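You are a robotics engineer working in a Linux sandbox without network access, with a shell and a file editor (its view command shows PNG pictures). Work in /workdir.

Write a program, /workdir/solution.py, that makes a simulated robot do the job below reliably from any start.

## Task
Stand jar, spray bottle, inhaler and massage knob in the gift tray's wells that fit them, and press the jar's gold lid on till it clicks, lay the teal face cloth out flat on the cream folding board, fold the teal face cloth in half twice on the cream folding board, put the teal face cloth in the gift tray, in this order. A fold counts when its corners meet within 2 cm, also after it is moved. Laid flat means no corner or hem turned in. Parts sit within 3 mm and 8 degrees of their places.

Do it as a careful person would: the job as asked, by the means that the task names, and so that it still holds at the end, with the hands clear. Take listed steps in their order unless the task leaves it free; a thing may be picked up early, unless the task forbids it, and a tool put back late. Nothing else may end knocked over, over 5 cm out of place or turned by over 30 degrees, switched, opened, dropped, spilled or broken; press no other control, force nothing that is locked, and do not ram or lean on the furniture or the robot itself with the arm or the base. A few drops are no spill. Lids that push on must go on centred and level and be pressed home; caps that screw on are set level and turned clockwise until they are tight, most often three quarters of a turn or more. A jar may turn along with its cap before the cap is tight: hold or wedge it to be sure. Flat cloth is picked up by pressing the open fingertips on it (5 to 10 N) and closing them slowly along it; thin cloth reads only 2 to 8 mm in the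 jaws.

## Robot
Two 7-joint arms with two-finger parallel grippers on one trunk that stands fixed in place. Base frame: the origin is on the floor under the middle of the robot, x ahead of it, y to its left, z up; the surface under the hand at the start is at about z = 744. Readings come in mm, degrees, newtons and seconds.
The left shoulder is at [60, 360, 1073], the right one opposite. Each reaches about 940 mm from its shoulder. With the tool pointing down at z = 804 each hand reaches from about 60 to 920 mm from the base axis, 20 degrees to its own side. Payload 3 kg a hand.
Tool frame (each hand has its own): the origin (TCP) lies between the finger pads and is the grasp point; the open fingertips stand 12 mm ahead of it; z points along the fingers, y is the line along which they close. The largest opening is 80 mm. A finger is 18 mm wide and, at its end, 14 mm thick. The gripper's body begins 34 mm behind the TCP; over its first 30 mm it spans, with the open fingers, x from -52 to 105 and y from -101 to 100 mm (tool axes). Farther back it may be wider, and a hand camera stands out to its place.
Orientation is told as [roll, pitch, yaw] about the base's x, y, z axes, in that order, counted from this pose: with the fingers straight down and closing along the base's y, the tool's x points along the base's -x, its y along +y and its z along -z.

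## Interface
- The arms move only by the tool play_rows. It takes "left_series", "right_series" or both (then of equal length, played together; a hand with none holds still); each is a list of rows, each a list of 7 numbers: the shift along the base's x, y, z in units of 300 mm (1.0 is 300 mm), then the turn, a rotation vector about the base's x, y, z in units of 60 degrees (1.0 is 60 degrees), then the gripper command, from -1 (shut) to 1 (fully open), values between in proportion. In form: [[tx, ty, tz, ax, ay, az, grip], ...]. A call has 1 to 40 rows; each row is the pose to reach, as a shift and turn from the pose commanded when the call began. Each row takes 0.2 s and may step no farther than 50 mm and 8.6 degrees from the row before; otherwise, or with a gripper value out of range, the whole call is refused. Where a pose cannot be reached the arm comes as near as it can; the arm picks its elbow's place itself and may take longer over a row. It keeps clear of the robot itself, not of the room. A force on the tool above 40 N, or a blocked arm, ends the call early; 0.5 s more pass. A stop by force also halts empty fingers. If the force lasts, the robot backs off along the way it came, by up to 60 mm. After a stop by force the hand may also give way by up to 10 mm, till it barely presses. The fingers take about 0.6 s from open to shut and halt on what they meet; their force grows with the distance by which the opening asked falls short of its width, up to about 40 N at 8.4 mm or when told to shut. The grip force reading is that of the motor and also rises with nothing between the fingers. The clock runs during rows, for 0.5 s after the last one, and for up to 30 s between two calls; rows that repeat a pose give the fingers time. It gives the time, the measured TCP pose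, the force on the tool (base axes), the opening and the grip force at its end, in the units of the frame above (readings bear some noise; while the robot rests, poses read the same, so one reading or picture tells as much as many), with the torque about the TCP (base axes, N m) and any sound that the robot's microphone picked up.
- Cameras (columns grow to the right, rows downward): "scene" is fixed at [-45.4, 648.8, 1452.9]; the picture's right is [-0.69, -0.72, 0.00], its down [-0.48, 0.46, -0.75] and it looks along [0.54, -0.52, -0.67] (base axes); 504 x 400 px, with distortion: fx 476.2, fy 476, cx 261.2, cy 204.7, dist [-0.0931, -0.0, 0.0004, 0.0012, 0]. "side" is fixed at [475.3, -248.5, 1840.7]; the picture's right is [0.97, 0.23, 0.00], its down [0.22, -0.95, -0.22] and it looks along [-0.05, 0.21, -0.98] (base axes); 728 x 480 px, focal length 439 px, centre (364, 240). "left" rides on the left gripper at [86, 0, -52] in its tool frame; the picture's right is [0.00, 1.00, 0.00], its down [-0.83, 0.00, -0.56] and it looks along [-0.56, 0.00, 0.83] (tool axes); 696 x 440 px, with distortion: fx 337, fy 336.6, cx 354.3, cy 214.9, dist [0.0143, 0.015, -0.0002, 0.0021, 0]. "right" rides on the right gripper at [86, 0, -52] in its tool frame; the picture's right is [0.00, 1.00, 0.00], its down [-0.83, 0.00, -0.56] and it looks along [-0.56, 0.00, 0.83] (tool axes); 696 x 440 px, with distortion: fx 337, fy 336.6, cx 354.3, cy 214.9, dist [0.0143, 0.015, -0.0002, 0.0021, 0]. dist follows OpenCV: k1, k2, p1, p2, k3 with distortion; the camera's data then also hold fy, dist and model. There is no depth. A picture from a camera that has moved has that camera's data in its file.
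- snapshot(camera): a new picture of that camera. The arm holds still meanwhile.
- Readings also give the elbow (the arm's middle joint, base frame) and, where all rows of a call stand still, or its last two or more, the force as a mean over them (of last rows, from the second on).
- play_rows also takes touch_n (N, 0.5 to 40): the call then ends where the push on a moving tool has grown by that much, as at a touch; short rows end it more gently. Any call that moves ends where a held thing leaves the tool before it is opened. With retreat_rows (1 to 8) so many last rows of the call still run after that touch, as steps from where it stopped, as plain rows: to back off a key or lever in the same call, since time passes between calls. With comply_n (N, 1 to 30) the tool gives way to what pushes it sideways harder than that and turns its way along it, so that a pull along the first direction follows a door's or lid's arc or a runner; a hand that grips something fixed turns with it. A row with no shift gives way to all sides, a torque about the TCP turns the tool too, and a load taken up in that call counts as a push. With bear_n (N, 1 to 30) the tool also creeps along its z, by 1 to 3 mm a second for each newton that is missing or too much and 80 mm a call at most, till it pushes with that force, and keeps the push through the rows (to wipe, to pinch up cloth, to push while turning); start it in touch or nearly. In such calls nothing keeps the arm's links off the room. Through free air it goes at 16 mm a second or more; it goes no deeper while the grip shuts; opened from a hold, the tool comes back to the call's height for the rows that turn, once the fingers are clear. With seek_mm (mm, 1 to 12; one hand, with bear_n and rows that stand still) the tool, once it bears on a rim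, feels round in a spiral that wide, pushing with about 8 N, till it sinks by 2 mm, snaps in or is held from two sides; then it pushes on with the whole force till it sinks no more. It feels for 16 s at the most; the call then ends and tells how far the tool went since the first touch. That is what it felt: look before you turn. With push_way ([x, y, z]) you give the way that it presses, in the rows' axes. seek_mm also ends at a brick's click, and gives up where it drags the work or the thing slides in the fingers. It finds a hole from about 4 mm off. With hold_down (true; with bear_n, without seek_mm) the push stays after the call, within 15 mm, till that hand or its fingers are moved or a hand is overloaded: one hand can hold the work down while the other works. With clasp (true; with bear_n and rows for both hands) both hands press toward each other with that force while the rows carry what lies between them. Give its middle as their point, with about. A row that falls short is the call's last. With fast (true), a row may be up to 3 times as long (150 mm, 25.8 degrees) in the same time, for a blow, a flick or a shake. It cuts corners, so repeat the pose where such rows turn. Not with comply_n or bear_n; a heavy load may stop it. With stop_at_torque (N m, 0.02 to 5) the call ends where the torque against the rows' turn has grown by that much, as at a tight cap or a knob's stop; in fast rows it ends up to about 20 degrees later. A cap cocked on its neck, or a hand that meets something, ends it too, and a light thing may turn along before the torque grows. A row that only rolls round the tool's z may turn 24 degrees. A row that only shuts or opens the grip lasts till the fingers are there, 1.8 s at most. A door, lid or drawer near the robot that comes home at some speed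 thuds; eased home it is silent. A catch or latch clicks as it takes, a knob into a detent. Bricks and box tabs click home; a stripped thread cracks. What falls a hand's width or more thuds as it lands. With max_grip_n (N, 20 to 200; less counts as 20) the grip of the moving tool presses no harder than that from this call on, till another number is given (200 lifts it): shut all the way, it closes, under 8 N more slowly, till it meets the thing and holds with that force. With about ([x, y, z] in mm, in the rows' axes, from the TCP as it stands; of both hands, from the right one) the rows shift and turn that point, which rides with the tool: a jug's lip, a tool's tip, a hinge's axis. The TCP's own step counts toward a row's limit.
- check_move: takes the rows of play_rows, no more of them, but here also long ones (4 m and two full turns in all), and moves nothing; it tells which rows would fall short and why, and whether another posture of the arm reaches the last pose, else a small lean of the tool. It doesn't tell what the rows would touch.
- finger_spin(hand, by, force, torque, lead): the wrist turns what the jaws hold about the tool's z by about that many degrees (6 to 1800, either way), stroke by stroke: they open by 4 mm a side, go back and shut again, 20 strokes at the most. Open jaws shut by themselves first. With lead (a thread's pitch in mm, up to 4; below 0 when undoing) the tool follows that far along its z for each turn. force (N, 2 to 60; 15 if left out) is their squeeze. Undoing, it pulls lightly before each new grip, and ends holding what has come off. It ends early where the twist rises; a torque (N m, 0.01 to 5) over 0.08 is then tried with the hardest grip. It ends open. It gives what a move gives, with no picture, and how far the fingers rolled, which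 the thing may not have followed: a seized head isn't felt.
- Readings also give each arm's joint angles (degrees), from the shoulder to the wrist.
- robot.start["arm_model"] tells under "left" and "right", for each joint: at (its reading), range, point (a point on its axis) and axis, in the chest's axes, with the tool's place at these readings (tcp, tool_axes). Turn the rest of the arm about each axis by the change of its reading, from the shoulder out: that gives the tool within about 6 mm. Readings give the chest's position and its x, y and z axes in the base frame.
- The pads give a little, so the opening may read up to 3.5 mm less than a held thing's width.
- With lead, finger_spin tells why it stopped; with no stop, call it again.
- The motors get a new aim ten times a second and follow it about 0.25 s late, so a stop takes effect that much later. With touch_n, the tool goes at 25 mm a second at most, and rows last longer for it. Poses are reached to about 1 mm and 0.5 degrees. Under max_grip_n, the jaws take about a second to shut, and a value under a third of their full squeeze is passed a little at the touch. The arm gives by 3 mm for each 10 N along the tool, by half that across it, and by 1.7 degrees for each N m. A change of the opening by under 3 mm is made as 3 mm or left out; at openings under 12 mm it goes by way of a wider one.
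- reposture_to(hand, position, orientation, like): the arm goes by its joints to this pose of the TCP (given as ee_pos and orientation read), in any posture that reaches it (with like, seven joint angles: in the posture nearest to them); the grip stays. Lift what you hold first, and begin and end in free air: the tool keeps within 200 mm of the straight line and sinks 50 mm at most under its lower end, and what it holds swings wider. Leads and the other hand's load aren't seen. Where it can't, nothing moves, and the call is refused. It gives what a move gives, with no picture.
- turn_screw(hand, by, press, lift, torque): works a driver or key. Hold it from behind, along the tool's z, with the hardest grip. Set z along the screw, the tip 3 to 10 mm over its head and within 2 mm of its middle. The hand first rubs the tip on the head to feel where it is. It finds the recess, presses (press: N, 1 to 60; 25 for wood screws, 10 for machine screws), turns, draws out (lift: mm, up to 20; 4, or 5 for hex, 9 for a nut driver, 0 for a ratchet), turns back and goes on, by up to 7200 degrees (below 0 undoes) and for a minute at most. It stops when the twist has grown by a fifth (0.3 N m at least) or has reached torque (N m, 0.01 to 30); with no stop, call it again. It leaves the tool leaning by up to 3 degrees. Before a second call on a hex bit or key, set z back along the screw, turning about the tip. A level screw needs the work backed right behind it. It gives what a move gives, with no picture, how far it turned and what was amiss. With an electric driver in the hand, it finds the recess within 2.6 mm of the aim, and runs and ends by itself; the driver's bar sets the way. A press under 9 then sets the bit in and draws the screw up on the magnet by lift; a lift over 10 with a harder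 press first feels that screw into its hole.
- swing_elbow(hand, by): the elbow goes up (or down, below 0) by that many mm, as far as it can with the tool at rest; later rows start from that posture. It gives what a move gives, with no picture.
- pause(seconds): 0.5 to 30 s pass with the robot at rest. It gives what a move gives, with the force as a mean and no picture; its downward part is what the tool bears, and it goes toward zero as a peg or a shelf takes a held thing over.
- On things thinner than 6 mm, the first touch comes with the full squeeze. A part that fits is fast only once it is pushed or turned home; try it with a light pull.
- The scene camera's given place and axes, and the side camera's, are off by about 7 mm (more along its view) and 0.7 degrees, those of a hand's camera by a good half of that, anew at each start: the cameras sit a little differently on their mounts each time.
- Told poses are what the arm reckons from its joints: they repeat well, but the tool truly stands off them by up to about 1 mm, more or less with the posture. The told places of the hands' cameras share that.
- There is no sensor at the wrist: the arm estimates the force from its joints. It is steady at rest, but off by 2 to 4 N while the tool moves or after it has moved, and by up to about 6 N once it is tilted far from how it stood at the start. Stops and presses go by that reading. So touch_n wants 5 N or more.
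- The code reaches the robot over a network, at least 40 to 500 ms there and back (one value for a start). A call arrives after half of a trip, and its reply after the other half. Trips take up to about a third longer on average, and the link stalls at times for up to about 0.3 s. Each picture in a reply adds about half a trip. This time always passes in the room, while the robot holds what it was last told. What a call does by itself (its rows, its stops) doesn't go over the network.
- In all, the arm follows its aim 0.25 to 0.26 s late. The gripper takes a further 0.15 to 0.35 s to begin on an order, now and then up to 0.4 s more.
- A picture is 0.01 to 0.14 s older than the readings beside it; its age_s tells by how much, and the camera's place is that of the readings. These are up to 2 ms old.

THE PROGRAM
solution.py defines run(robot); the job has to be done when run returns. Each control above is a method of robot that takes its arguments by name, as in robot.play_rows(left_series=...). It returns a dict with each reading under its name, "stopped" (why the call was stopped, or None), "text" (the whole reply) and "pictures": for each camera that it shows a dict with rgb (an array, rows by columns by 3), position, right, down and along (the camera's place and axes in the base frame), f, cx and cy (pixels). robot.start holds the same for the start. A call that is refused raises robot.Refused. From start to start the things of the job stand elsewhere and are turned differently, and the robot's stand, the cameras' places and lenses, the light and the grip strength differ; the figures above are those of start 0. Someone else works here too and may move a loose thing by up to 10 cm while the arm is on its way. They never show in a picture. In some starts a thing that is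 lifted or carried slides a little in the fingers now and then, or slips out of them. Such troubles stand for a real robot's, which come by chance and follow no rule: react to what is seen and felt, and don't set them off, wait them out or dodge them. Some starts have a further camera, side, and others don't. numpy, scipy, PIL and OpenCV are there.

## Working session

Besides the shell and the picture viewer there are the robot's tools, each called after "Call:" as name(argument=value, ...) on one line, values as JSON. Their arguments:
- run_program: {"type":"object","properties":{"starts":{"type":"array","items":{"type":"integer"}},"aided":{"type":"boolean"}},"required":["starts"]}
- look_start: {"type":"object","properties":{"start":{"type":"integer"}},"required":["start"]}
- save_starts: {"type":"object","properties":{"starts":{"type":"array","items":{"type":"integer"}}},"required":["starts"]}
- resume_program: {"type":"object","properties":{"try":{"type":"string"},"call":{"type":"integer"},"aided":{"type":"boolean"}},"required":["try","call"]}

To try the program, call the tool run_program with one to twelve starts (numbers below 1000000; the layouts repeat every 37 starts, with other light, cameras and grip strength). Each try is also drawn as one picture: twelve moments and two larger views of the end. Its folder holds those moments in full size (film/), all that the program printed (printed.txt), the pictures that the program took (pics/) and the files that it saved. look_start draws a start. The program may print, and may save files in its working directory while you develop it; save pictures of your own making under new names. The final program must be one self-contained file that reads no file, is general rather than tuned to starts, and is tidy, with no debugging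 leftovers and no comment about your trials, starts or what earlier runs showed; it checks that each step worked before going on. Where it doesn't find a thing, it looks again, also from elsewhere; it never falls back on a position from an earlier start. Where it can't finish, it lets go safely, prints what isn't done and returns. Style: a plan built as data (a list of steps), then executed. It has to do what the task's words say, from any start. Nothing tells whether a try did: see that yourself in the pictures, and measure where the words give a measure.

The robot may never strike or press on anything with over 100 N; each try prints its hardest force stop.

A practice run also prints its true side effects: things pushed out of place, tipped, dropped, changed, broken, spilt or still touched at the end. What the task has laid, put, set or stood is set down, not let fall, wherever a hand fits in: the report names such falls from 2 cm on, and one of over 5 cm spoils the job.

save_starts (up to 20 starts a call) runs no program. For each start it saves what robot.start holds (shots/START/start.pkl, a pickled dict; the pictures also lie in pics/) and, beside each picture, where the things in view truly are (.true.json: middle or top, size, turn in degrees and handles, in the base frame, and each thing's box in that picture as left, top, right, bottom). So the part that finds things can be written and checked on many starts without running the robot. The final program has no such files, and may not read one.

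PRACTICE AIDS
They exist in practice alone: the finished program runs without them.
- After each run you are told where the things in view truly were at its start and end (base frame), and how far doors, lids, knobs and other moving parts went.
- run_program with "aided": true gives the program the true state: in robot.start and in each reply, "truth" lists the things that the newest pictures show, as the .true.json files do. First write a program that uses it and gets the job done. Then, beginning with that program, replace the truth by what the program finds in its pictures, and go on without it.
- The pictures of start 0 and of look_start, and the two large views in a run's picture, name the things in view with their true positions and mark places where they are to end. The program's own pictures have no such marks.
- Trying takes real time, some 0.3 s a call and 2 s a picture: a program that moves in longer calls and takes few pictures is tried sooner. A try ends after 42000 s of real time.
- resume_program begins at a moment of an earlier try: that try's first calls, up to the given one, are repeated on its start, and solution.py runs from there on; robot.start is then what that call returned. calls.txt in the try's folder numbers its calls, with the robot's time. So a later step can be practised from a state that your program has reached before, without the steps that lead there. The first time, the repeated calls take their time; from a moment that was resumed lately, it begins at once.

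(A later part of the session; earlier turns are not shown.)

```bash
cd /workdir; cat src/70_fold.py
```

```text
# ---------------------------------------------------------------- spreading, folding and stowing the cloth

ROUNDS = 20

# A pinch: the jaws' opening; how far inside the edge its middle lies; the roll that brings the outer finger down
# beside the layers; how far it draws the cloth toward the edge; and how far beyond the TCP the edge falls when let go.
Bite = namedtuple("Bite", "opening depth roll drag lead")
ONE_LAYER, TWO_LAYERS, FOUR_LAYERS = Bite(CLOTH_BITE, 16, 4, 12, 32), Bite(CLOTH_BITE, 16, 8, 15, 32), Bite(56.0, 24, 12, 0, 34)
FIRST_BITE, SECOND_INSET, STOW_INSET = ONE_LAYER, 45.0, 28.0

Handling = namedtuple("Handling", "cost pinches bite paths")     # each path begins with the pose of its pinch


class Folder(Packer):
    """Handles the cloth: each move is planned from a fresh picture, and judged by the next."""

    def __init__(self, robot):
        super().__init__(robot)
        self.cloth = None
        self.misses = []

    def see_cloth(self, near=None):
        """Look straight down on the whole cloth."""
        room = self.room
        if near is None:
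            near = np.mean([block[:2] for block in room.cloth], 0) if room.cloth else room.board
        for _ in range(3):
            cloth = self.note_cloth(self.view_of(at_height(near, BOARD_Z), 450)) \
                or self.search(self.note_cloth, near - room.board, "face cloth")
            aside, near = dist(cloth.middle, near), cloth.middle
            if aside < (90 if cloth.whole else 10):
                break
        self.cloth = cloth
        return cloth

    def handling(self, pinches, ways, bite=ONE_LAYER):
        """The best way for hands to make these pinches and pass these (point, turn about the vertical)."""
        options = {hand: [] for hand in pinches}
        for hand, pinch in pinches.items():
            missed = sum(60 for place in self.misses if dist(place, pinch.edge) < 20)
            for yaw, (cost, pose) in {yaw: (cost, pose) for cost, yaw, pose in self.room.pinching(hand, pinch, bite)[::-1]}.items():
                if all(abs(yaw + change) < 172 for _, change in ways[hand]):
                    costs, poses = zip(*(self.room.reaching(hand, point, yaw + change) for point, change in ways[hand]))
                    options[hand].append((cost + missed + max(costs), [pose, *poses]))
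        found = [Handling(math.inf, pinches, bite, None)]
        for choice in itertools.product(*options.values()):
            paths = {hand: path for hand, (_, path) in zip(options, choice)}
            gap = min(hands_apart(dict(zip(paths, poses)), bite.opening) for poses in zip(*paths.values())) if len(paths) > 1 else 99
            if gap > 18:
                found.append(Handling(sum(map(first, choice)) + max(45 - gap, 0), pinches, bite, paths))
        return min(found, key=first)

    def pinch(self, plan):
        """Take hold of the cloth. Returns whether all hands of the plan have it."""
        arms, poses = self.arms, {}
        if len(plan.paths) == 1:
            self.park(OTHER[next(iter(plan.paths))])
        for hand, (edge, inward) in plan.pinches.items():
            stop = self.follow(hand, shifted(plan.paths[hand][0], 90 * UP), plan.bite.opening)
            close = sight_cloth(arms.look(hand), edge - 70, edge + 70)
            error = close.pinch_near(edge).edge - edge if close else None
            log('pinch error', error) #DBG
            if stop or error is None or np.linalg.norm(error) > 14:
                self.misses.append(edge)
                return False
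            poses[hand] = shifted(plan.paths[hand][0], at_height(inward * (error @ inward), 0))
        arms.move({hand: [shifted(pose, 22 * UP)] for hand, pose in poses.items()})
        for hand, pose in poses.items():
            arms.go(hand, shifted(pose, -6 * UP), touch_n=5)
        shares = (1, 1, 1, 0.7, 0.4, 0)
        arms.play({hand: [(arms.pose(hand), plan.bite.opening * share) for share in shares] for hand in poses}, bear_n=6)
        missed = [plan.pinches[hand].edge for hand in poses if arms.width(hand) < 2]
        if missed:
            self.misses += missed
            arms.move({hand: [shifted(arms.pose(hand), 10 * UP)] for hand in poses})
            self.release(poses, plan.bite.opening)
        return not missed

    def release(self, hands, opening):
        arms = self.arms
        arms.play({hand: [(arms.pose(hand), opening)] for hand in hands})
        arms.move({hand: [shifted(arms.pose(hand), 90 * UP)] for hand in hands}, step=30.0)

    def handle(self, plan, halt=None, step=30.0):
        """Pinch, carry and let go as planned, resting at the pose `halt`. Returns whether all went through."""
        arms = self.arms
        if plan.cost == math.inf:
            raise Trouble("the hands find no way to take the face cloth")
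        if not self.pinch(plan):
            return False
        stop = None
        if halt:
            stop = arms.move({hand: path[1:halt + 1] for hand, path in plan.paths.items()}, step=step)
            if not stop:
                arms.play({hand: [(path[halt], 0.0)] * 5 for hand, path in plan.paths.items()})
        if not stop:
            stop = arms.move({hand: path[(halt or 0) + 1:] for hand, path in plan.paths.items()}, step=step)
        if stop and any(arms.width(hand) > 2 for hand in plan.paths):
            arms.move({hand: [shifted(arms.pose(hand), 30 * UP), shifted(path[-1], 70 * UP), shifted(path[-1], 15 * UP)]
                       for hand, path in plan.paths.items()}, step=step)
        self.release(plan.paths, plan.bite.opening)
        self.misses.clear()
        return not stop

    # Spreading. Hung from any point, the cloth trails a corner; hung from a corner, the opposite one; hung from a
    # corner and from a point beside the opposite one, two neighbouring corners; and hung from these it is flat.

    def flat_middle(self):
        return self.room.board + (-22, np.clip((130 - self.room.board[1]) / 5, -22, 22))

    def lay_flat(self):
        moves = ((self.sheet_plans, self.flat_middle()), (self.triangle_plans, self.room.board + (-60, 30)),
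                 (self.trail_plans, self.room.board + (-60, 50)))
        near, history = None, []
        for _ in range(ROUNDS):
            cloth = self.see_cloth(near)
            tips = cloth.square()
            if tips is not None and (np.abs(tips - self.room.board) < BOARD_HALF).all() and self.first_fold(tips).cost < math.inf:
                return True
            for plans, place in moves:
                plan = None if history[-3:] == [plans] * 3 else min(plans(cloth), key=first, default=None)
                if plan and plan.cost < 650:
                    history.append(plans)
                    near = place if self.handle(plan, halt=3) else None
                    break
            else:
                history.clear()
        raise Trouble("the face cloth did not come to lie flat")

    def drape(self, pinches, span, depth, end):
        """Lift the cloth with both hands `span` apart, and draw it from the table's near edge up to `end`."""
        line = pinches["left"].edge - pinches["right"].edge
        change, start = wrap(90 - heading(line)), self.room.low[0] - 10
        middle = (pinches["left"].edge + pinches["right"].edge) / 2
        ways = {}
        for hand, (edge, inward) in pinches.items():
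            y = end[1] + SIDE[hand] * span / 2
            halfway = (middle + (start, end[1])) / 2 + SIDE[hand] * np.linalg.norm(line) / 2 * direction(90 - change / 2)
            ways[hand] = [(at_height(edge + 15 * inward, BOARD_Z + 80), 0), (at_height(halfway, BOARD_Z + 0.8 * depth), change / 2)]
            ways[hand] += [(np.array([x, y, BOARD_Z + height]), change) for x, height in (
                (start, depth + 30), (start + 100, depth - 35), (max(end[0] - 90, start + 150), 85), (end[0], 26))]
        return self.handling(pinches, ways)

    def sheet_plans(self, cloth):
        """Take a corner, and the one at the other end of its hem."""
        for corner, hem in itertools.product(cloth.corners, (0, 1)):
            along, inward = corner.hems[hem], corner.hems[1 - hem]
            ends = [(50 * (other_hem != hem) + 50 * (other.hems[1 - other_hem] @ inward < 0.3), other.tip, other.pinch(other_hem))
                    for other in cloth.corners for other_hem in (0, 1) if -other.hems[other_hem] @ unit(other.tip - corner.tip) > 0.8]
            ends += [(120, bulge.edge, bulge) for bulge in cloth.bulges()[:3] if unit(bulge.edge - corner.tip) @ along > 0.96]
            for doubt, tip, pinch in ends:
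                length, line = dist(tip, corner.tip), unit(tip - corner.tip)
                doubt += CLOTH_SIDE - length + 2 * max(55 - cloth.hem_run(corner, 1 - hem), 0)
                if line @ along > 0.8 and 0.72 < length / CLOTH_SIDE < 1.04 and abs(line[1]) > 0.35 and doubt < 220:
                    pinches = dict(zip(HANDS, sorted((corner.pinch(hem), pinch), key=lambda p: -p.edge[1])))
                    plan = self.drape(pinches, CLOTH_SIDE - 2 * CORNER_INSET - 10, CLOTH_SIDE - 20,
                                      self.flat_middle() + (CLOTH_SIDE / 2 - ONE_LAYER.lead, 0))
                    yield plan._replace(cost=plan.cost + doubt)

    def triangle_plans(self, cloth):
        """Take one end of a long-drawn cloth, and its edge beside the other end."""
        left, right = sorted(cloth.ends(), key=lambda pinch: -pinch.edge[1])
        if dist(left.edge, right.edge) < 1.12 * CLOTH_SIDE or unit(left.edge - right.edge)[1] < 0.35:
            return
        for hand, end, other in (("right", right, left), ("left", left, right)):
            places = [(200, end.edge + 80 * spin(angle) @ unit(other.edge - end.edge)) for angle in (-40, 40)]
            for corner, hem in itertools.product(cloth.corners, (0, 1)):
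                run = min(cloth.hem_run(corner, hem) - 15, 100)
                if dist(corner.tip, end.edge) < 45 and run >= 45:
                    places.append((2 * (100 - run), corner.tip + run * corner.hems[hem]))
            for doubt, place in places:
                beside = cloth.pinch_near(place)
                span = max(dist(other.edge, beside.edge) - 25, CLOTH_SIDE)
                end = self.room.board + (60, span / 2 - 90) - np.clip((self.room.board[1] - 75) / 150, 0, 1) * np.array([45, 55])
                plan = self.drape({hand: beside, OTHER[hand]: other}, span, 250, end)
                yield plan._replace(cost=plan.cost + doubt + 50 * (hand == "left"))

    def trail_plans(self, cloth):
        """Take a corner, or failing that a bulge, and draw the cloth out from the board's near right to its far left."""
        start, way = self.room.board + (-175, -140), direction(62)
        holds = [(0, Pinch(corner.tip + 4 * corner.hems.sum(0), unit(corner.hems.sum(0)))) for corner in cloth.corners]
        holds += [(100 + 15 * rank, pinch) for rank, pinch in enumerate(cloth.bulges()[:5])]
        for (penalty, pinch), hand in itertools.product(holds, HANDS):
            for extra, change in ((0, wrap(heading(-way) - heading(pinch.inward))), (30, wrap(heading(way) - heading(pinch.inward), 180))):
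                ways = [(at_height(pinch.edge + 20 * pinch.inward, BOARD_Z + 90), 0),
                        (at_height(0.7 * pinch.edge + 0.3 * start, BOARD_Z + 390), change / 2)]
                ways += [(at_height(start + along * way, BOARD_Z + height), change)
                         for along, height in ((0, 430), (20, 370), (130, 345), (270, 255), (370, 130), (415, 34))]
                plan = self.handling({hand: pinch}, {hand: ways})
                yield plan._replace(cost=plan.cost + penalty + extra)
            if plan.cost < 40 and hand == HANDS[0]:
                return

    # Folding and stowing.

    def turn_over(self, pinches, targets, bite, height):
        """Bring pinched edges over onto their targets, letting go at that height."""
        ways = {}
        for hand, (edge, inward) in pinches.items():
            start, end = edge + 16 * inward, targets[hand] - (bite.drag + bite.lead) * unit(targets[hand] - edge)
            ways[hand] = [(at_height(start + share * (end - start), BOARD_Z + up), 0)
                          for share, up in ((0.1, 65), (0.35, 105), (0.65, 105), (0.92, height + 30), (1, height))]
        return self.handling(pinches, ways, bite)

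    def first_fold(self, tips):
        """Both hands bring the near corners onto the far ones."""
        pinches, targets = {}, {}
        for hand, (near, far, other) in zip(HANDS, (tips[[3, 2, 0]], tips[[0, 1, 3]])):
            inset = CORNER_INSET * unit(other - near)
            pinches[hand], targets[hand] = Pinch(near + inset, unit(far - near)), far + inset
        return self.turn_over(pinches, targets, FIRST_BITE, 28)

    def second_folds(self, box):
        """One hand brings a short edge onto the other, holding it near its two corners."""
        ends = box[1:3] + SECOND_INSET * unit(box[0] - box[1])
        for hand, (edge, target) in itertools.product(HANDS, (ends, ends[::-1])):
            plan = self.turn_over({hand: Pinch(edge, unit(target - edge))}, {hand: target}, TWO_LAYERS, 36)
            half = box + np.where(((box - box.mean(0)) @ (target - edge) < 0)[:, None], (target - edge) / 2, 0)
            yield plan._replace(cost=plan.cost + self.stowing(half, unit(target - edge)).cost)

    def stowing(self, box, free_side):
        """One hand takes the folded cloth beside its four corners and draws it across the compartment."""
        tray, plans = self.room.tray, []
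        middle, tip = tray.point(COMPARTMENT), max(box[1:3], key=lambda point: point @ free_side)
        ahead = unit(box[1] - box[0])
        pinch = Pinch(tip - STOW_INSET * ahead, -free_side)
        offset = box.mean(0) - pinch.edge - FOUR_LAYERS.lead * pinch.inward
        for hand, side in itertools.product(HANDS, range(0, 360, 90)):
            change = wrap(tray.yaw + side - heading(ahead))
            back = spin(change) @ offset
            ways = [(at_height(box.mean(0) + share * offset, BOARD_Z + height), 0) for share, height in ((-0.6, 100), (0.6, 265))]
            ways += [(at_height(middle + share * back, TRAY_FLOOR_Z + height), change)
                     for share, height in ((1.3, 265), (1.3, 215), (0.9, 165), (0, 110), (-0.8, 62), (-1, 36))]
            plan = self.handling({hand: pinch}, {hand: ways}, FOUR_LAYERS)
            plans.append(plan._replace(cost=plan.cost + 0.2 * abs(change)))
        return min(plans, key=first)

    def fold_once(self):
        tips = self.cloth.square()
        self.handle(self.first_fold(tips), step=24.0)
        box = self.see_cloth(tips[1:3].mean(0) - (70, 0)).box((1, 0))
        log('box', box, dist(box[0], box[1]), dist(box[1], box[2]), self.cloth.area) #DBG
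        return abs(dist(box[0], box[1]) - CLOTH_SIDE / 2) < 25 and dist(box[1], box[2]) < CLOTH_SIDE + 20

    def fold_again(self):
        plan = min(self.second_folds(self.cloth.box((1, 0))), key=first)
        (edge, inward), = plan.pinches.values()
        self.handle(plan, step=24.0)
        self.free_side = inward
        box = self.see_cloth(edge + 0.75 * CLOTH_SIDE * inward - (30, 0)).box((1, 0))
        log('box', box, dist(box[0], box[1]), dist(box[1], box[2]), self.cloth.area) #DBG
        return max(dist(box[0], box[1]), dist(box[1], box[2])) < CLOTH_SIDE / 2 + 35

    def stow(self):
        self.handle(self.stowing(self.cloth.box((1, 0)), self.free_side), halt=4, step=24.0)
        box = self.see_cloth(self.room.tray.point(COMPARTMENT)).box((1, 0))
        log('box', self.room.tray.local(box) - COMPARTMENT, dist(box[0], box[1]), dist(box[1], box[2]), self.cloth.area) #DBG
        return True
```

```bash
cd /workdir; cat src/10_head.py src/20_view.py
```

```text
"""Pack a gift tray: four things into their wells, the lid onto the jar, and a face cloth
that is spread on the folding board, folded twice and laid into the tray's compartment.

Lengths are in mm, angles in degrees, all in the robot's base frame.
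"""
import contextlib
import functools
import itertools
import math
from collections import namedtuple

import cv2
import numpy as np
from scipy import ndimage
from scipy.optimize import least_squares
from scipy.spatial import cKDTree
from scipy.spatial.transform import Rotation

HANDS = ("left", "right")
OTHER = {"left": "right", "right": "left"}
SIDE = {"left": 1, "right": -1}
UP = np.array([0.0, 0.0, 1.0])

# Measures of the workplace, from the board's middle.
TABLE_Z = 740.0
BOARD_Z = 744.0
BOARD_HALF = 183.0
EDGE_BLOOM = 1.7                            # the bright board looks this much wider
TABLE_LOW, TABLE_HIGH = np.array([-220.0, -475.0]), np.array([220.0, 505.0])
WALL_X = 228.0
KEEP_OUT = (((-170, 605), (230, 1100), 1010), ((-450, 530), (-210, 1100), 830),
            ((15, -1000), (230, -495), 1010), ((-230, -1000), (15, -530), 830))

# Measures of the tray, in its own frame: x along the row of wells, y toward that row.
TRAY_HALF = np.array([103.0, 134.0])
TRAY_WALL = 4.0
TRAY_FLOOR_Z, INSERT_Z, RIM_Z = 744.0, 760.2, 770.0
INSERT_FROM = 65.0
COMPARTMENT, COMPARTMENT_HALF = np.array([0.0, -33.0]), np.array([98.0, 97.0])
WELLS = {"jar": (-69.8, 98.2, 22.5), "spray bottle": (-16.9, 98.2, 15.8),
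         "inhaler": (28.1, 98.2, 9.2), "massage knob": (72.1, 98.2, 12.7)}

# Measures of the robot; those of a hand are in its tool frame.
SHOULDER = {"left": np.array([60.0, 360.0, 1073.0]), "right": np.array([60.0, -360.0, 1073.0])}
UPPER_ARM, FOREARM, WRIST_OFFSET, WRIST_BACK = 326.6, 392.8, 88.0, 207.0
CAMERA_SPOT = np.array([86.0, 0.0, -52.0])
CAMERA_TILT = 34.0
PAD_SPOT = np.array([0.3, 44.8, 1.4])       # the middle of what the camera sees of an open finger's pad
FINGERTIP = 12.0

Pose = namedtuple("Pose", "p R")            # a place and axes (columns)


class Trouble(Exception):
    """A step cannot be completed."""


# ---------------------------------------------------------------- geometry

def first(option):
    return option[0]


def unit(v):
    v = np.asarray(v, float)
    return v / max(np.linalg.norm(v), 1e-9)


def dist(a, b):
    return float(np.linalg.norm(np.subtract(a, b)))


def at_height(xy, z):
    xy = np.asarray(xy, float)[..., :2]
    return np.concatenate([xy, np.full(xy.shape[:-1] + (1,), float(z))], -1)


def heading(v):
    return math.degrees(math.atan2(v[1], v[0]))


def direction(angle):
    return np.array([math.cos(math.radians(angle)), math.sin(math.radians(angle))])


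def across(v):
    return np.array([-v[1], v[0]])


def spin(angle):
    return np.column_stack([direction(angle), direction(angle + 90)])


def wrap(angle, period=360.0):
    return (angle + period / 2) % period - period / 2


def ring(n):
    a = np.arange(n) * 2 * math.pi / n
    return np.column_stack([np.cos(a), np.sin(a)])


def disc(radius):
    return cv2.getStructuringElement(cv2.MORPH_ELLIPSE, (2 * int(radius) + 1,) * 2)


def turn(axis, angle):
    return Rotation.from_rotvec(unit(axis) * math.radians(angle)).as_matrix()


def tool(yaw=0.0, pitch=0.0, roll=0.0):
    """The tool's axes for an orientation; a negative pitch points the fingers ahead."""
    return Rotation.from_euler("xyz", [roll, pitch, yaw], degrees=True).as_matrix() * [-1, 1, -1]


def angles_of(R):
    """Yaw, pitch and roll of the tool's axes."""
    return Rotation.from_matrix(R * [-1, 1, -1]).as_euler("xyz", degrees=True)[::-1]


def shifted(pose, by):
    return Pose(pose.p + by, pose.R)


def between(a, b, share):
    return Pose(a.p + (b.p - a.p) * share, tool(*(angles_of(a.R) * (1 - share) + angles_of(b.R) * share)))


def turn_between(a, b):
    return math.degrees(Rotation.from_matrix(b.R @ a.R.T).magnitude())


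def relative(frame, pose):
    return Pose((pose.p - frame.p) @ frame.R, frame.R.T @ pose.R)


def absolute(frame, pose):
    return Pose(frame.p + frame.R @ pose.p, frame.R @ pose.R)


def upright(p):
    return Pose(np.asarray(p, float), np.eye(3))


# ---------------------------------------------------------------- pictures

def colour_of(rgb):
    """Per pixel the logarithms of red to green, of blue to green and of the brightness."""
    r, g, b = np.moveaxis(np.log(rgb.astype(np.float32) + 8), -1, 0)
    return np.stack([r - g, b - g, (r + g + b) / 3], -1)


def likeness(colour, tint, spread):
    """1 where a colour has this tint, falling to 0 away from it."""
    return np.exp(-0.5 * (((colour[..., :2] - np.float32(tint)) / np.float32(spread)) ** 2).sum(-1))


class View:
    """A picture of a hand's camera. Once that is calibrated, colours are told against the board's cream."""

    def __init__(self, picture, hand_pose, opening):
        self.rgb = np.ascontiguousarray(picture["rgb"], np.uint8)
        self.colour = cv2.GaussianBlur(colour_of(self.rgb), (0, 0), 0.7)
        self.hand = hand_pose
        u, _, vt = np.linalg.svd(np.array([picture[k] for k in ("right", "down", "along")], float).T)
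        self.told = Pose(np.array(picture["position"], float), u @ vt)
        self.place, self.axes = self.told
        self.lens = np.array([[picture["f"], 0, picture["cx"]],
                              [0, picture.get("fy", picture["f"]), picture["cy"]], [0, 0, 1.0]])
        self.distortion = np.array(picture.get("dist", [0] * 5), float)
        self.opening = opening
        self.hide_fingers(6.0)

    def correct(self, offset, mount):
        """Correct the told camera by an offset in the base frame and a shift and turn in its own axes."""
        self.place = self.told.p - offset + self.told.R @ mount[:3]
        self.axes = self.told.R @ Rotation.from_rotvec(np.radians(mount[3:])).as_matrix()

    def tool_point(self, point):
        return self.hand.p + point @ self.hand.R.T

    def project(self, points):
        points = np.asarray(points, float)
        c = (points.reshape(-1, 3) - self.place) @ self.axes
        x, y = np.clip(c[:, :2] / np.maximum(c[:, 2:], 0.01), -1.6, 1.6).T
        k1, k2, p1, p2, k3 = self.distortion
        r2 = x * x + y * y
        gain = 1 + r2 * (k1 + r2 * (k2 + r2 * k3))
        u = x * gain + 2 * p1 * x * y + p2 * (r2 + 2 * x * x)
        v = y * gain + p1 * (r2 + 2 * y * y) + 2 * p2 * x * y
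        pixels = np.column_stack([u, v]) * np.diag(self.lens)[:2] + self.lens[:2, 2]
        return pixels.reshape(points.shape[:-1] + (2,))

    def rays(self, pixels):
        flat = cv2.undistortPoints(np.asarray(pixels, float).reshape(-1, 1, 2), self.lens, self.distortion)
        return np.column_stack([flat.reshape(-1, 2), np.ones(len(flat))]) @ self.axes.T

    def on_plane(self, pixels, z):
        """Where the rays through these pixels meet the height z."""
        rays = self.rays(pixels)
        return self.place[:2] + rays[:, :2] * ((z - self.place[2]) / np.minimum(rays[:, 2:], -1e-3))

    def slopes(self):
        """Per pixel the gradients of the colour, scaled to about 1 at a clear edge."""
        colour = self.colour * np.float32([1.5, 1.5, 1])
        gradients = np.dstack([ndimage.gaussian_filter(colour, (1.2, 1.2, 0), order=order) for order in ((0, 1, 0), (1, 0, 0))])
        return gradients / np.sqrt((gradients ** 2).sum(-1, keepdims=True) + 0.02 ** 2)

    def pixel_size(self, point):
        return dist(point, self.place) / self.lens[0, 0]

    def sample(self, points, image=None):
        """The colours at a 2-D array of points, and where these are in plain sight."""
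        pixels = self.project(points).astype(np.float32)
        u, v = pixels[..., 0], pixels[..., 1]
        values = cv2.remap(self.colour if image is None else image, u, v, cv2.INTER_LINEAR)
        hidden = cv2.remap(self.hidden, u, v, cv2.INTER_NEAREST, borderMode=cv2.BORDER_CONSTANT, borderValue=1)
        return values, hidden == 0

    def hide_fingers(self, margin):
        self.hidden = np.ones(self.rgb.shape[:2], np.uint8)
        self.hidden[2:-2, 2:-2] = 0
        sections = ((-margin, FINGERTIP + margin), (14 + margin, FINGERTIP + margin), (-margin, -30), (32, -30))
        for side in (-1, 1):
            corners = np.array([[x, side * (self.opening / 2 + y), z] for x in (-9 - margin, 9 + margin) for y, z in sections])
            hull = cv2.convexHull(np.round(self.project(self.tool_point(corners))).astype(np.int32))
            cv2.fillConvexPoly(self.hidden, hull, 1)


class Plan:
    """A view redrawn from above at one height: rows run along x, columns along y."""

    def __init__(self, view, low, high, z, step=1.0):
        self.low, self.step = np.array(low, float), step
        self.grid = np.stack(np.meshgrid(np.arange(low[0], high[0], step), np.arange(low[1], high[1], step),
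                                         indexing="ij"), -1)
        self.colour, self.seen = view.sample(at_height(self.grid, z))

    def cell(self, xy):
        return (np.asarray(xy, float) - self.low) / self.step

    def place(self, cell):
        return self.low + np.asarray(cell, float) * self.step

    def read(self, image, xy):
        return ndimage.map_coordinates(image, np.moveaxis(self.cell(xy), -1, 0), order=1, mode="constant")


def find_edges(view, points, outward, reach, least):
    """From each point look along `outward` for the steepest fall in brightness.

    Returns the pixels of these edges and which of the points have a clear one.
    """
    offsets = np.linspace(-reach, reach, 49)
    values, seen = view.sample(points[:, None] + outward[:, None] * offsets[:, None], view.rgb.astype(np.float32))
    level = values.mean(-1)
    fall = -ndimage.gaussian_filter1d(level, 1.5, axis=1, order=1, mode="nearest")
    fall[~ndimage.minimum_filter1d(seen, 11, axis=1)] = 0
    best = np.clip(fall.argmax(1), 1, len(offsets) - 2)
    rows = np.arange(len(points))
    before, peak, after = (fall[rows, best + k] for k in (-1, 0, 1))
    fine = np.clip(0.5 * (before - after) / np.minimum(before - 2 * peak + after, -1e-6), -1, 1)
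    offset = (best + fine) * (offsets[1] - offsets[0]) - reach
    inner, outer = level[rows, np.maximum(best - 5, 0)], level[rows, np.minimum(best + 5, len(offsets) - 1)]
    clear = (before > 0) & (after > 0) & (inner - outer > least * inner) & (np.abs(offset) < 0.9 * reach)
    return view.project(points + outward * offset[:, None]), clear


# ---------------------------------------------------------------- the board and the cameras' mounts

def find_board(views):
    """The middle of the bright square, roughly, or None."""
    step, total = 3.0, 0.0
    half = round(BOARD_HALF / step)
    for view in views:
        plan = Plan(view, (100, -600), (1150, 950), BOARD_Z, step)
        clear = ndimage.minimum_filter(plan.seen, 7)
        sides = []
        for axis in (0, 1):
            rise = np.where(clear, ndimage.gaussian_filter1d(plan.colour[..., 2], 1.5, axis=axis, order=1), 0)
            line = ndimage.uniform_filter1d(rise.clip(-0.04, 0.04), 2 * half, axis=1 - axis) / 0.04
            sides += [np.roll(line, half, axis), -np.roll(line, -half, axis)]
        total = np.maximum(total, np.array(sides))
    score = total.sum(0) + 2 * total.min(0)
    best = np.unravel_index(score.argmax(), score.shape)
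    return plan.place(best) if score[best] > 2.0 else None


def board_edges(view, board, reach):
    """Pixels on the board's rim, and the outward direction (degrees from the board's x) of their side."""
    angles = np.repeat([0, 90, 180, 270], 30)
    normals = np.array([direction(board[2] + a) for a in angles])
    along = np.tile(np.linspace(-0.94, 0.94, 30), 4)[:, None] * (normals @ spin(-90))
    points = at_height(board[:2] + BOARD_HALF * (normals + along), BOARD_Z)
    pixels, clear = find_edges(view, points, at_height(normals, 0), reach, 0.08)
    clear &= (normals @ (view.place[:2] - board[:2])) < BOARD_HALF + 20      # no side face in sight
    return pixels[clear], angles[clear]


def find_pads(views):
    """The middles (pixels) of the open fingers' dark pads, which stay put from picture to picture, or None."""
    level = np.median([view.colour[..., 2] for view in views], 0).astype(np.float32)
    found = []
    for side in (-1, 1):
        u, v = np.round(views[0].project(views[0].tool_point(PAD_SPOT * (1, side, 1)))).astype(int)
        left, top = max(u - 90, 0), v - 100
        window = level[top:v + 100, left:u + 90]
        smooth = cv2.blur(window, (25, 25))
        seed = np.unravel_index(smooth.argmin(), smooth.shape)
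        dark = window < (smooth[seed] + np.percentile(window, 60)) / 2
        labels = ndimage.label(cv2.morphologyEx(dark.astype(np.uint8), cv2.MORPH_OPEN, disc(4)))[0]
        rows, columns = np.nonzero((labels == labels[seed]) & (labels > 0))
        if not 2500 < len(rows) < 9000:
            return None
        found.append([left + columns.mean(), top + rows.mean()])
    return np.array(found)


class Camera:
    """A hand camera's mount and colour cast, fitted to its pictures of the board and of its own fingers."""

    def __init__(self, views, middle):
        self.offset = np.median([view.told.p - view.tool_point(CAMERA_SPOT) for view in views], 0)
        pads = find_pads(views)
        expected = np.array([0, 0, 0, 0, 0, 0, *middle, 0, EDGE_BLOOM])
        doubt = np.array([3, 3, 6, 0.35, 0.35, 0.35, 20, 20, 0.5, 0.4])

        def misfit(values, edges):
            parts = [(values - expected) / doubt]
            for view, (pixels, angles) in zip(views, edges):
                view.correct(self.offset, values[:6])
                if len(pixels):
                    a = np.radians(values[8] + angles)
                    x, y = (view.on_plane(pixels, BOARD_Z) - values[6:8]).T
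                    parts.append(x * np.cos(a) + y * np.sin(a) - BOARD_HALF - values[9])
                if pads is not None:
                    parts.append((view.project(view.tool_point(PAD_SPOT * [[1, -1, 1], [1, 1, 1]])) - pads).ravel() / 1.5)
            return np.concatenate(parts)

        values = expected
        for reach in (20.0, 8.0):
            edges = [board_edges(view, values[6:9], reach) for view in views]
            values = least_squares(misfit, values, args=(edges,), loss="soft_l1", f_scale=reach / 8, max_nfev=20).x
            left_over = np.abs(misfit(values, edges))
        self.mount, self.board = values[:6], values[6:8]
        self.fits = pads is not None and len(left_over) > 100 and np.median(left_over) < 0.8
        samples = [view.sample(at_height(self.board + 110 * ring(24), BOARD_Z)[None]) for view in views]
        self.cream = np.median(np.vstack([values[seen] for values, seen in samples]), 0)

    def adopt(self, view):
        view.correct(self.offset, self.mount)
        view.colour -= self.cream
        view.hide_fingers(2.5)
        return view


# ---------------------------------------------------------------- the tray

WOOD = (0.19, -0.26), (0.07, 0.09)


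class Tray(namedtuple("Tray", "middle yaw")):
    def point(self, xy):
        return self.middle + np.asarray(xy, float)[..., :2] @ spin(self.yaw).T

    def local(self, xy):
        return (np.asarray(xy, float)[..., :2] - self.middle) @ spin(self.yaw)

    def well(self, name):
        return at_height(self.point(WELLS[name]), TRAY_FLOOR_Z)


def sight_tray(view, low, high):
    """The tray, roughly, by its brown compartment and rim around the pale insert, or None."""
    step = 4.0
    plan = Plan(view, low - 60, high + 60, INSERT_Z, step)
    on_table = ((plan.grid > low - 10) & (plan.grid < high + 10)).all(-1)
    brown = (likeness(plan.colour, *WOOD) > 0.2) & on_table & plan.seen
    if brown.sum() < 300:
        return None
    pale = (likeness(plan.colour, (0, 0), (0.06, 0.06)) > 0.3) & (plan.colour[..., 2] > np.median(plan.colour[brown, 2]) + 0.25)
    rows, columns = (slice(max(c.min() - 40, 0), c.max() + 40) for c in np.nonzero(brown))
    maps = [((2.0 * m - 1) * plan.seen)[rows, columns].astype(np.float32) for m in (brown, pale)]
    offsets = np.stack(np.meshgrid(*[np.arange(-48, 49) * step] * 2, indexing="ij"), -1)
    best = (1.0, None)
    for yaw in np.arange(-180, 180, 4.0):
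        x, y = np.moveaxis(offsets @ spin(yaw), -1, 0)
        beyond = np.maximum(np.abs(x) - TRAY_HALF[0], np.abs(y) - TRAY_HALF[1])
        solid = np.all([np.hypot(x - u, y - v) > radius for u, v, radius in WELLS.values()], 0)
        insert = (y > INSERT_FROM) & (beyond < -5) & solid
        rim = (y > INSERT_FROM) & (beyond >= -5) & (beyond < 1)
        compartment, around = (y < INSERT_FROM - 4) & (beyond < 0), (beyond > 4) & (beyond < 24)
        patterns = (0.5 * (compartment / compartment.sum() - around / around.sum() + rim / rim.sum()),
                    0.7 * insert / insert.sum())
        score = sum(cv2.filter2D(m, -1, p.astype(np.float32), borderType=cv2.BORDER_CONSTANT) for m, p in zip(maps, patterns))
        if score.max() > best[0]:
            cell = np.unravel_index(score.argmax(), score.shape)
            best = score.max(), Tray(plan.place(np.add(cell, (rows.start, columns.start))), yaw)
    return best[1]


def fit_wells(view, tray, names):
    """Fit the tray to the rims of these empty wells, the first of them above all. None if that one isn't seen."""
    wells = np.repeat([WELLS[name] for name in names], 36, 0)
    outward = np.tile(ring(36), (len(names), 1))
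    weight = np.where(np.arange(len(wells)) < 36, 1.0, 0.5)
    for reach in (9.0, 5.0, 3.0):
        rims = at_height(tray.point(wells) + outward * wells[:, 2:], INSERT_Z)
        pixels, clear = find_edges(view, rims, at_height(-outward, 0), reach, 0.1)
        if clear.sum() < 12:
            return None
        rims, start = view.on_plane(pixels, INSERT_Z), tray

        def moved(change):
            turned = Tray(start.middle, start.yaw + change[2])
            return Tray(start.middle + change[:2] + start.point(wells[0]) - turned.point(wells[0]), turned.yaw)

        def gaps(change):
            return np.linalg.norm(rims - moved(change).point(wells), axis=1) - wells[:, 2]

        change = least_squares(lambda c: np.append((gaps(c) * weight)[clear], c[2] * 0.3), np.zeros(3),
                               loss="cauchy", f_scale=reach / 6, max_nfev=15).x
        tray, hits = moved(change), clear & (np.abs(gaps(change)) < 0.4 + view.pixel_size(tray.well(names[0])))
    return tray if hits[:36].sum() >= 18 else None
```

```bash
cd /workdir; cat src/30_things.py src/35_cloth.py
```

```text
# ---------------------------------------------------------------- the round things

def stands(stance):
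    return stance.R[2, 2] > 0.95


class Thing:
    """A round thing: its profile (radius, height), the tint that gives it away, and where it is gripped."""

    def __init__(self, name, profile, tint, spread, tinted, grip_height, grip_width):
        self.name, self.tint, self.spread, self.tinted = name, tint, spread, tinted
        self.grip_height, self.grip_width = grip_height, grip_width
        self.profile = np.array(profile, float)
        self.radius, self.height = self.profile.max(0)
        line = np.vstack([[0, 0], self.profile, [0, self.height]])
        length = np.concatenate([[0], np.linalg.norm(np.diff(line, axis=0), axis=1).cumsum()])
        steps = np.arange(0, length[-1], 0.05)
        line = ndimage.gaussian_filter1d([np.interp(steps, length, c) for c in line.T], 12, mode="nearest")
        dr, dz = np.gradient(line, axis=1)
        slope = np.unwrap(np.arctan2(-dr, dz))
        progress = steps / 1.5 + np.concatenate([[0], np.abs(np.diff(slope)).cumsum()]) / 0.12
        keep = np.unique(progress.astype(int), return_index=True)[1]
        self.surface = self.revolve(*line[:, keep])
        self.normals = self.revolve(np.cos(slope[keep]), np.sin(slope[keep]))

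    @staticmethod
    def revolve(r, z, count=72):
        return np.dstack([r[:, None, None] * ring(count), np.repeat(z[:, None], count, 1)])

    def lying(self, xy, floor, yaw):
        """Its stance on its side, with the foot's middle over xy and the top pointing that way."""
        upper = self.profile[self.profile[:, 1] > self.height / 2]
        foot, (head, length) = self.profile[1, 0], upper[upper[:, 0].argmax()]
        slope = math.degrees(math.atan2(max(head - foot, 0), length))
        return Pose(at_height(xy, floor + foot), turn(UP, yaw) @ turn((0, 1, 0), 90 - slope))

    def blocks(self, stance):
        """Columns that cover it."""
        radii = np.maximum.accumulate(self.profile[::-1, 0])[::-1]
        if stands(stance):
            return [Block(*stance.p[:2], 0, 0, 0, r, stance.p[2] + z) for r, z in zip(radii[:-1], self.profile[1:, 1])]
        centres = stance.p + np.linspace(0.1, 0.9, 5)[:, None] * self.height * stance.R[:, 2]
        return [Block(x, y, 0, 0, 0, self.radius, z + self.radius) for x, y, z in centres]

    def hull(self, stance):
        return self.revolve(*self.profile.T, 8).reshape(-1, 3) @ stance.R.T + stance.p

    def shadow(self, view, stance, mask):
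        """Fill the pixels that the thing covers."""
        rings = self.revolve(*self.profile.T, 24) @ stance.R.T + stance.p
        pixels = np.round(view.project(rings) * 16).astype(np.int32)
        for a, b in zip(pixels, pixels[1:]):
            cv2.fillConvexPoly(mask, cv2.convexHull(np.vstack([a, b])), 1, shift=4)
        return mask

    def outline(self, view, stance, lowest):
        """The surface points on the thing's outline in this view, above a height, with their normals."""
        points, normals = self.surface @ stance.R.T + stance.p, self.normals @ stance.R.T
        facing = ((points - view.place) * normals).sum(-1) < 0
        rim = facing != np.roll(facing, 1, 1)
        rim[1:] |= facing[1:] != facing[:-1]
        rim &= points[..., 2] > lowest
        points, normals = points[rim], normals[rim]
        pixel = view.pixel_size(stance.p)
        own = self.shadow(view, stance, np.zeros_like(view.hidden))
        free = view.sample((points + normals * 2.5 * pixel)[None], own)[0][0] == 0
        return points[free], normals[free]

    def marks(self, view, stance):
        """Points of its tinted part that face the camera."""
        low, high = self.tinted
        points, normals = self.surface[:, ::4] @ stance.R.T + stance.p, self.normals[:, ::4] @ stance.R.T
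        rays = view.place - points
        facing = (rays * normals).sum(-1) > 0.3 * np.linalg.norm(rays, axis=-1)
        heights = self.surface[:, ::4, 2]
        return points[facing & (heights >= low) & (heights <= high)]


JAR = Thing("jar", [(20.8, 0), (22, 1.5), (22, 28), (20.5, 30), (18.7, 30.5), (18.7, 38)],
            (0.02, -0.42), (0.06, 0.07), (37.9, 38), 43.0, 37.4)
BOTTLE = Thing("spray bottle", [(13, 0), (15, 2.5), (15, 33), (13.5, 38), (10, 42), (10, 55.5), (7.5, 56.5),
                                (7.5, 76), (6, 78)], (-0.75, -0.78), (0.2, 0.2), (44, 78), 52.0, 20.0)
INHALER = Thing("inhaler", [(7.6, 0), (8.4, 1), (8.4, 52), (7.4, 59), (4.3, 65.5)],
                (0.99, 0.0), (0.3, 0.2), (1, 15), 51.0, 16.8)
KNOB = Thing("massage knob", [(11.3, 0), (12, 1.5), (12, 19), (9.9, 25), (9.4, 33.5), (15.3, 39.3), (18.3, 42.3),
                              (18.6, 46), (17.2, 50), (14.4, 54), (8.8, 57), (3, 58)],
             (0.18, -0.24), (0.06, 0.07), (2, 58), 49.0, 37.0)
LID = Thing("gold lid", [(21.7, 0), (22, 0.5), (22, 14), (20, 16)], (0.16, -0.76), (0.1, 0.16), (6, 16), 19.0, 44.0)
THINGS = (JAR, BOTTLE, INHALER, KNOB, LID)


def colour_edges(view, points, normals, reach):
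    """How far along each normal the colour changes most sharply, and how sharp that is."""
    offsets = np.linspace(-reach, reach, 41)
    values, seen = view.sample(points[:, None] + normals[:, None] * offsets[:, None])
    step = offsets[1] - offsets[0]
    pixel = view.pixel_size(points.mean(0))
    change = ndimage.gaussian_filter1d(values * np.float32([2, 2, 1]), max(1.0, 0.5 * pixel / step), axis=1,
                                       order=1, mode="nearest")
    sharp = np.linalg.norm(change, axis=-1) * pixel / step * seen.all(1)[:, None]
    sharp = np.minimum(sharp, 0.15) + 0.1 * sharp
    best = (sharp * np.exp(-0.3 * (offsets / reach) ** 2)).argmax(1)
    return offsets[best], np.where((best > 1) & (best < len(offsets) - 2), sharp.max(1), 0)


def fit_outline(view, thing, stance, ways, reaches=(6.0, 3.0, 2.0), lowest=0.0):
    """Move a stance along `ways` (rows of shift and turn vector) till the outline lies on the picture's edges.

    Returns the stance and the share of the outline that found its edge.
    """
    share = 0.0
    for reach in reaches:
        points, normals = thing.outline(view, stance, lowest)
        if len(points) < 20:
            return stance, 0.0
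        offsets, sharp = colour_edges(view, points, normals, reach)
        effect = np.hstack([normals, np.cross(points - stance.p, normals)]) @ ways.T
        amount = np.zeros(len(ways))
        for tolerance in (reach, reach / 2, reach / 4, reach / 5):
            weight = np.minimum(sharp / 0.06, 1) / (1 + ((offsets - effect @ amount) / tolerance) ** 2) ** 2
            amount = np.linalg.solve((effect.T * weight) @ effect + 0.5 * np.eye(len(ways)), (effect.T * weight) @ offsets)
        move = amount @ ways
        stance = Pose(stance.p + move[:3], Rotation.from_rotvec(move[3:]).as_matrix() @ stance.R)
        pixel = view.pixel_size(stance.p)
        in_sight = view.sample(points[None])[1][0]
        hits = (sharp > 0.025) & (np.abs(offsets - effect @ amount) < 0.8 + pixel)
        share = hits.sum() / max(in_sight.sum(), 0.4 * len(points))
    return stance, share


SLIDING = np.eye(6)[:2]
SWIVELLING = np.vstack([SLIDING, [0, 0, 0, 0, 0, 0.03]])


class Pattern:
    """The edges that a picture shows on and round a thing, kept in the thing's own frame."""

    def __init__(self, view, thing, stance):
        slopes = view.slopes()
        own = cv2.dilate(thing.shadow(view, stance, np.zeros_like(view.hidden)), disc(3))
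        cells = np.argwhere((own > 0) & (view.hidden == 0) & (np.linalg.norm(slopes, axis=-1) > 0.5))
        cells = cells[::max(len(cells) // 1500, 1)]
        surface, normals = thing.surface @ stance.R.T + stance.p, thing.normals @ stance.R.T
        surface = surface[((view.place - surface) * normals).sum(-1) > 0]
        nearest = surface[cKDTree(view.project(surface)).query(cells[:, ::-1], k=4)[1]]
        depths = ((nearest - view.place) @ view.axes[:, 2]).min(1)
        self.points = (view.place + view.rays(cells[:, ::-1]) * depths[:, None] - stance.p) @ stance.R
        self.slopes = slopes[tuple(cells.T)]

    def drop(self, view, stance):
        """How far the thing lies below this stance, along its own axis."""
        drops = np.arange(-3, 22, 0.5)
        slopes, seen = view.sample(self.points @ stance.R.T + stance.p - drops[:, None, None] * stance.R[:, 2], view.slopes())
        return drops[((slopes * self.slopes).sum(-1) ** 2 * seen).sum(1).argmax()]


def tint_match(view, thing, stance):
    """How much of the thing's tinted part shows its tint."""
    points = thing.marks(view, stance)
    if not len(points):
        return 0.0
    values, seen = view.sample(points[None])
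    return float((likeness(values, thing.tint, thing.spread)[seen] > 0.3).sum() / max(seen.sum(), 0.4 * len(points)))


def blobs(view, thing):
    """The middles (pixels) and areas (pixels) of the patches with the thing's tint, the largest first."""
    mask = (likeness(view.colour, thing.tint, thing.spread) > 0.3) & (view.hidden == 0)
    mask = cv2.morphologyEx(mask.astype(np.uint8), cv2.MORPH_OPEN, np.ones((2, 2), np.uint8))
    _, _, stats, middles = cv2.connectedComponentsWithStats(mask)
    return sorted(((m, a) for m, a in zip(middles[1:], stats[1:, cv2.CC_STAT_AREA]) if a >= 15), key=lambda b: -b[1])


def confirm(view, thing, stance, ways=SLIDING, reaches=(6.0, 3.0, 2.0)):
    """The stance fitted to the picture if the thing is there, with how well it matches; else None."""
    stance, share = fit_outline(view, thing, stance, ways, reaches)
    tinted = tint_match(view, thing, stance)
    return (share * tinted, stance) if share > 0.7 and tinted > 0.35 else None


def find_standing(view, thing, floor_at):
    """Where the thing stands upright in this view, or None. `floor_at` gives the height of a place, or None."""
    found = []
    for middle, area in blobs(view, thing)[:25]:
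        xy = view.on_plane(middle, TABLE_Z + np.mean(thing.tinted))[0]
        floor = floor_at(xy)
        marks = [] if floor is None else thing.marks(view, upright([*xy, floor]))
        if len(marks) < 5:
            continue
        hull = cv2.convexHull(view.project(marks).astype(np.float32))
        if 0.25 < area / max(cv2.contourArea(hull), 1.0) < 3.0:
            height = marks[:, 2].mean()
            xy = xy + view.on_plane(middle, height)[0] - view.on_plane(hull.mean(0), height)[0]
            found.append(confirm(view, thing, upright([*xy, floor])))
    return max(filter(None, found), key=first, default=(0, None))[1]


def find_lying(view, thing, floor_at):
    """Where the thing lies on its side in this view, or None."""
    found = []
    for middle, area in blobs(view, thing)[:6]:
        xy = view.on_plane(middle, TABLE_Z + thing.radius)[0]
        floor = floor_at(xy)
        if floor is None or area * view.pixel_size(at_height(xy, floor)) ** 2 > 3 * thing.radius * thing.height:
            continue
        xy = view.on_plane(middle, floor + thing.profile[1, 0])[0]
        for yaw in range(0, 360, 15):
            stance = thing.lying(xy - np.mean(thing.tinted) * direction(yaw), floor, yaw)
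            if tint_match(view, thing, stance) > 0.3:
                found.append(confirm(view, thing, stance, SWIVELLING, (7.0, 4.0, 2.0)))
    return max(filter(None, found), key=first, default=(0, None))[1]


# ---------------------------------------------------------------- the cloth

CLOTH_SIDE = 296.0
CLOTH_Z = 748.0
STRIPE = (18.0, 30.0)       # from the striped hem
TEAL = (-0.96, 0.08), (0.36, 0.22)
CORNER_INSET = 14.0         # a pinch lies this far along the hem from its corner

Pinch = namedtuple("Pinch", "edge inward")      # a point of the outline, and the direction into the cloth


class Corner(namedtuple("Corner", "tip hems")):
    """A free corner, with the directions of its striped hem and of its plain one."""

    def pinch(self, hem):
        return Pinch(self.tip + CORNER_INSET * self.hems[hem], self.hems[1 - hem])


def corner_parts(hems, step):
    """The patches round a corner with these hems, as weights: two of teal, one of the stripe, two beside the cloth."""
    half = round(48 / step)
    offsets = np.stack(np.meshgrid(*[np.arange(-half, half + 1) * step] * 2, indexing="ij"), -1)
    along, inward = np.moveaxis(offsets @ hems.T, -1, 0)
    near = (along > 3) & (along < 24)
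    parts = (near & (inward > 3) & (inward < STRIPE[0] - 3), near & (inward > STRIPE[1] + 3) & (inward < STRIPE[1] + 9),
             near & (inward > STRIPE[0] + 3) & (inward < STRIPE[1] - 3),
             (along > -8) & (along < -2.5) & (inward > -6) & (inward < 32),
             (inward > -8) & (inward < -2.5) & (along > -6) & (along < 24))
    return [np.float32(part / part.sum()) for part in parts]


class Cloth:
    """The cloth as a picture shows it from above."""

    def __init__(self, plan, teal, shape):
        self.plan, self.teal, self.shape = plan, teal, shape
        contour = max(cv2.findContours(shape.astype(np.uint8), cv2.RETR_EXTERNAL, cv2.CHAIN_APPROX_NONE)[0], key=len)
        self.outline = ndimage.gaussian_filter1d(plan.place(contour[:, 0, ::-1]), 1.5, axis=0, mode="wrap")
        self.area = shape.sum() * plan.step ** 2
        self.middle = plan.grid[shape].mean(0)
        self.whole = not (ndimage.binary_dilation(shape, iterations=4) & ~plan.seen).any()

    def corners(self):
        """The corners that lie free, known by their right angle and the end of a stripe."""
        rows, columns = (slice(max(c.min() - 35, 0), c.max() + 35) for c in np.nonzero(self.shape))
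        shapes = [np.array([direction(a), side * across(direction(a))]) for a in range(0, 360, 6) for side in (-1, 1)]
        beside = self.plan.seen & ~self.shape
        maps = [np.float32(m[rows, columns]) for m in (self.teal, self.teal, self.shape & ~self.teal, beside, beside)]
        scores = np.array([np.prod([cv2.filter2D(m, -1, part, borderType=cv2.BORDER_CONSTANT)
                                    for m, part in zip(maps, corner_parts(hems, self.plan.step))], 0) for hems in shapes])
        found = []
        for _ in range(6):
            best, row, column = np.unravel_index(scores.argmax(), scores.shape)
            if scores[best, row, column] < 0.85:
                break
            top, left = max(row - 12, 0), max(column - 12, 0)
            window = scores[:, top:row + 13, left:column + 13]
            alike, down, right = np.nonzero(window > scores[best, row, column] - 0.04)
            tip = self.plan.place([rows.start + top + down.mean(), columns.start + left + right.mean()])
            found.append(Corner(tip, np.array([unit(hem) for hem in np.mean([shapes[k] for k in alike], 0)])))
            window[:] = 0
        return found

    def covers(self, points):
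        return self.plan.read(self.shape.astype(np.float32), points) > 0.5

    def pinch_near(self, xy):
        """The pinch at the point of the outline that is nearest to xy."""
        edge = self.outline[np.linalg.norm(self.outline - xy, axis=1).argmin()]
        around = edge + 25 * ring(36)
        return Pinch(edge, unit((around[self.covers(around)] - edge).sum(0)))

    def bulges(self):
        """Pinches where the outline juts out, the sharpest first."""
        filled = self.covers(self.outline[:, None] + 30 * ring(36)).mean(1) - np.linalg.norm(self.outline - self.middle, axis=1) / 1500
        peaks = np.nonzero(filled == ndimage.minimum_filter1d(filled, 45, mode="wrap"))[0]
        return [self.pinch_near(self.outline[k]) for k in sorted(peaks, key=lambda k: filled[k])]

    def ends(self):
        """Pinches at the two points of the outline that lie farthest apart."""
        points = self.outline[::3]
        lengths = np.linalg.norm(points[:, None] - points, axis=-1)
        return [self.pinch_near(points[k]) for k in np.unravel_index(lengths.argmax(), lengths.shape)]

    def hem_run(self, corner, hem):
        """How far one of a corner's hems runs on in the open, about straight."""
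        for length in range(30, 140, 5):
            point = corner.tip + length * corner.hems[hem]
            pinch = self.pinch_near(point)
            if dist(pinch.edge, point) > 3 + 0.1 * length or pinch.inward @ corner.hems[1 - hem] < 0.85:
                break
        return length

    def box(self, ahead):
        """The corners of the smallest rectangle round the cloth: near right, far right, far left, near left."""
        points = cv2.boxPoints(cv2.minAreaRect(self.outline.astype(np.float32))).astype(float)
        along = max((unit(b - a) for a, b in zip(points, np.roll(points, 1, 0))), key=lambda side: side @ ahead)
        return np.array([max(points, key=lambda p: p @ (x * along + y * across(along))) for x, y in ((-1, -1), (1, -1), (1, 1), (-1, 1))])

    def square(self):
        """The tips of the four corners, ordered as those of the box, if the cloth lies flat; else None."""
        if len(self.corners) != 4:
            return None
        tips = np.array([min((corner.tip for corner in self.corners), key=lambda tip: dist(tip, p)) for p in self.box((1, 0))])
        sides = np.linalg.norm(tips - np.roll(tips, 1, 0), axis=1)
        diagonals = np.linalg.norm(tips[:2] - tips[2:], axis=1) / math.sqrt(2)
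        inside = tips + 12 * np.array([unit(tips.mean(0) - tip) for tip in tips])
        filled = self.covers(np.linspace(inside, np.roll(inside, 1, 0), 40)).all()
        return tips if filled and min(*sides, *diagonals) > CLOTH_SIDE - 16 else None

    def blocks(self):
        """Columns as high as the cloth may be heaped."""
        depth = ndimage.distance_transform_edt(self.shape)[::20, ::20] * self.plan.step
        highest = 80 if self.area < 0.4 * CLOTH_SIDE ** 2 else 40
        return [Block(*xy, 0, 0, 0, 20, TABLE_Z + min(25 + 1.3 * d, highest), True)
                for xy, d in zip(self.plan.grid[::20, ::20][depth > 6], depth[depth > 6])]


def sight_cloth(view, low, high, z=CLOTH_Z):
    """The largest patch of the cloth that the view shows between these bounds, or None."""
    plan = Plan(view, low, high, z, 1.5)
    teal = ndimage.binary_opening((likeness(plan.colour, *TEAL) > 0.3) & plan.seen, iterations=1)
    labels, count = ndimage.label(ndimage.binary_fill_holes(cv2.morphologyEx(teal.astype(np.uint8), cv2.MORPH_CLOSE, disc(8))))
    areas = np.bincount(labels.ravel(), minlength=2)[1:] * plan.step ** 2
    return Cloth(plan, teal, labels == areas.argmax() + 1) if areas.max() > 2500 else None
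```

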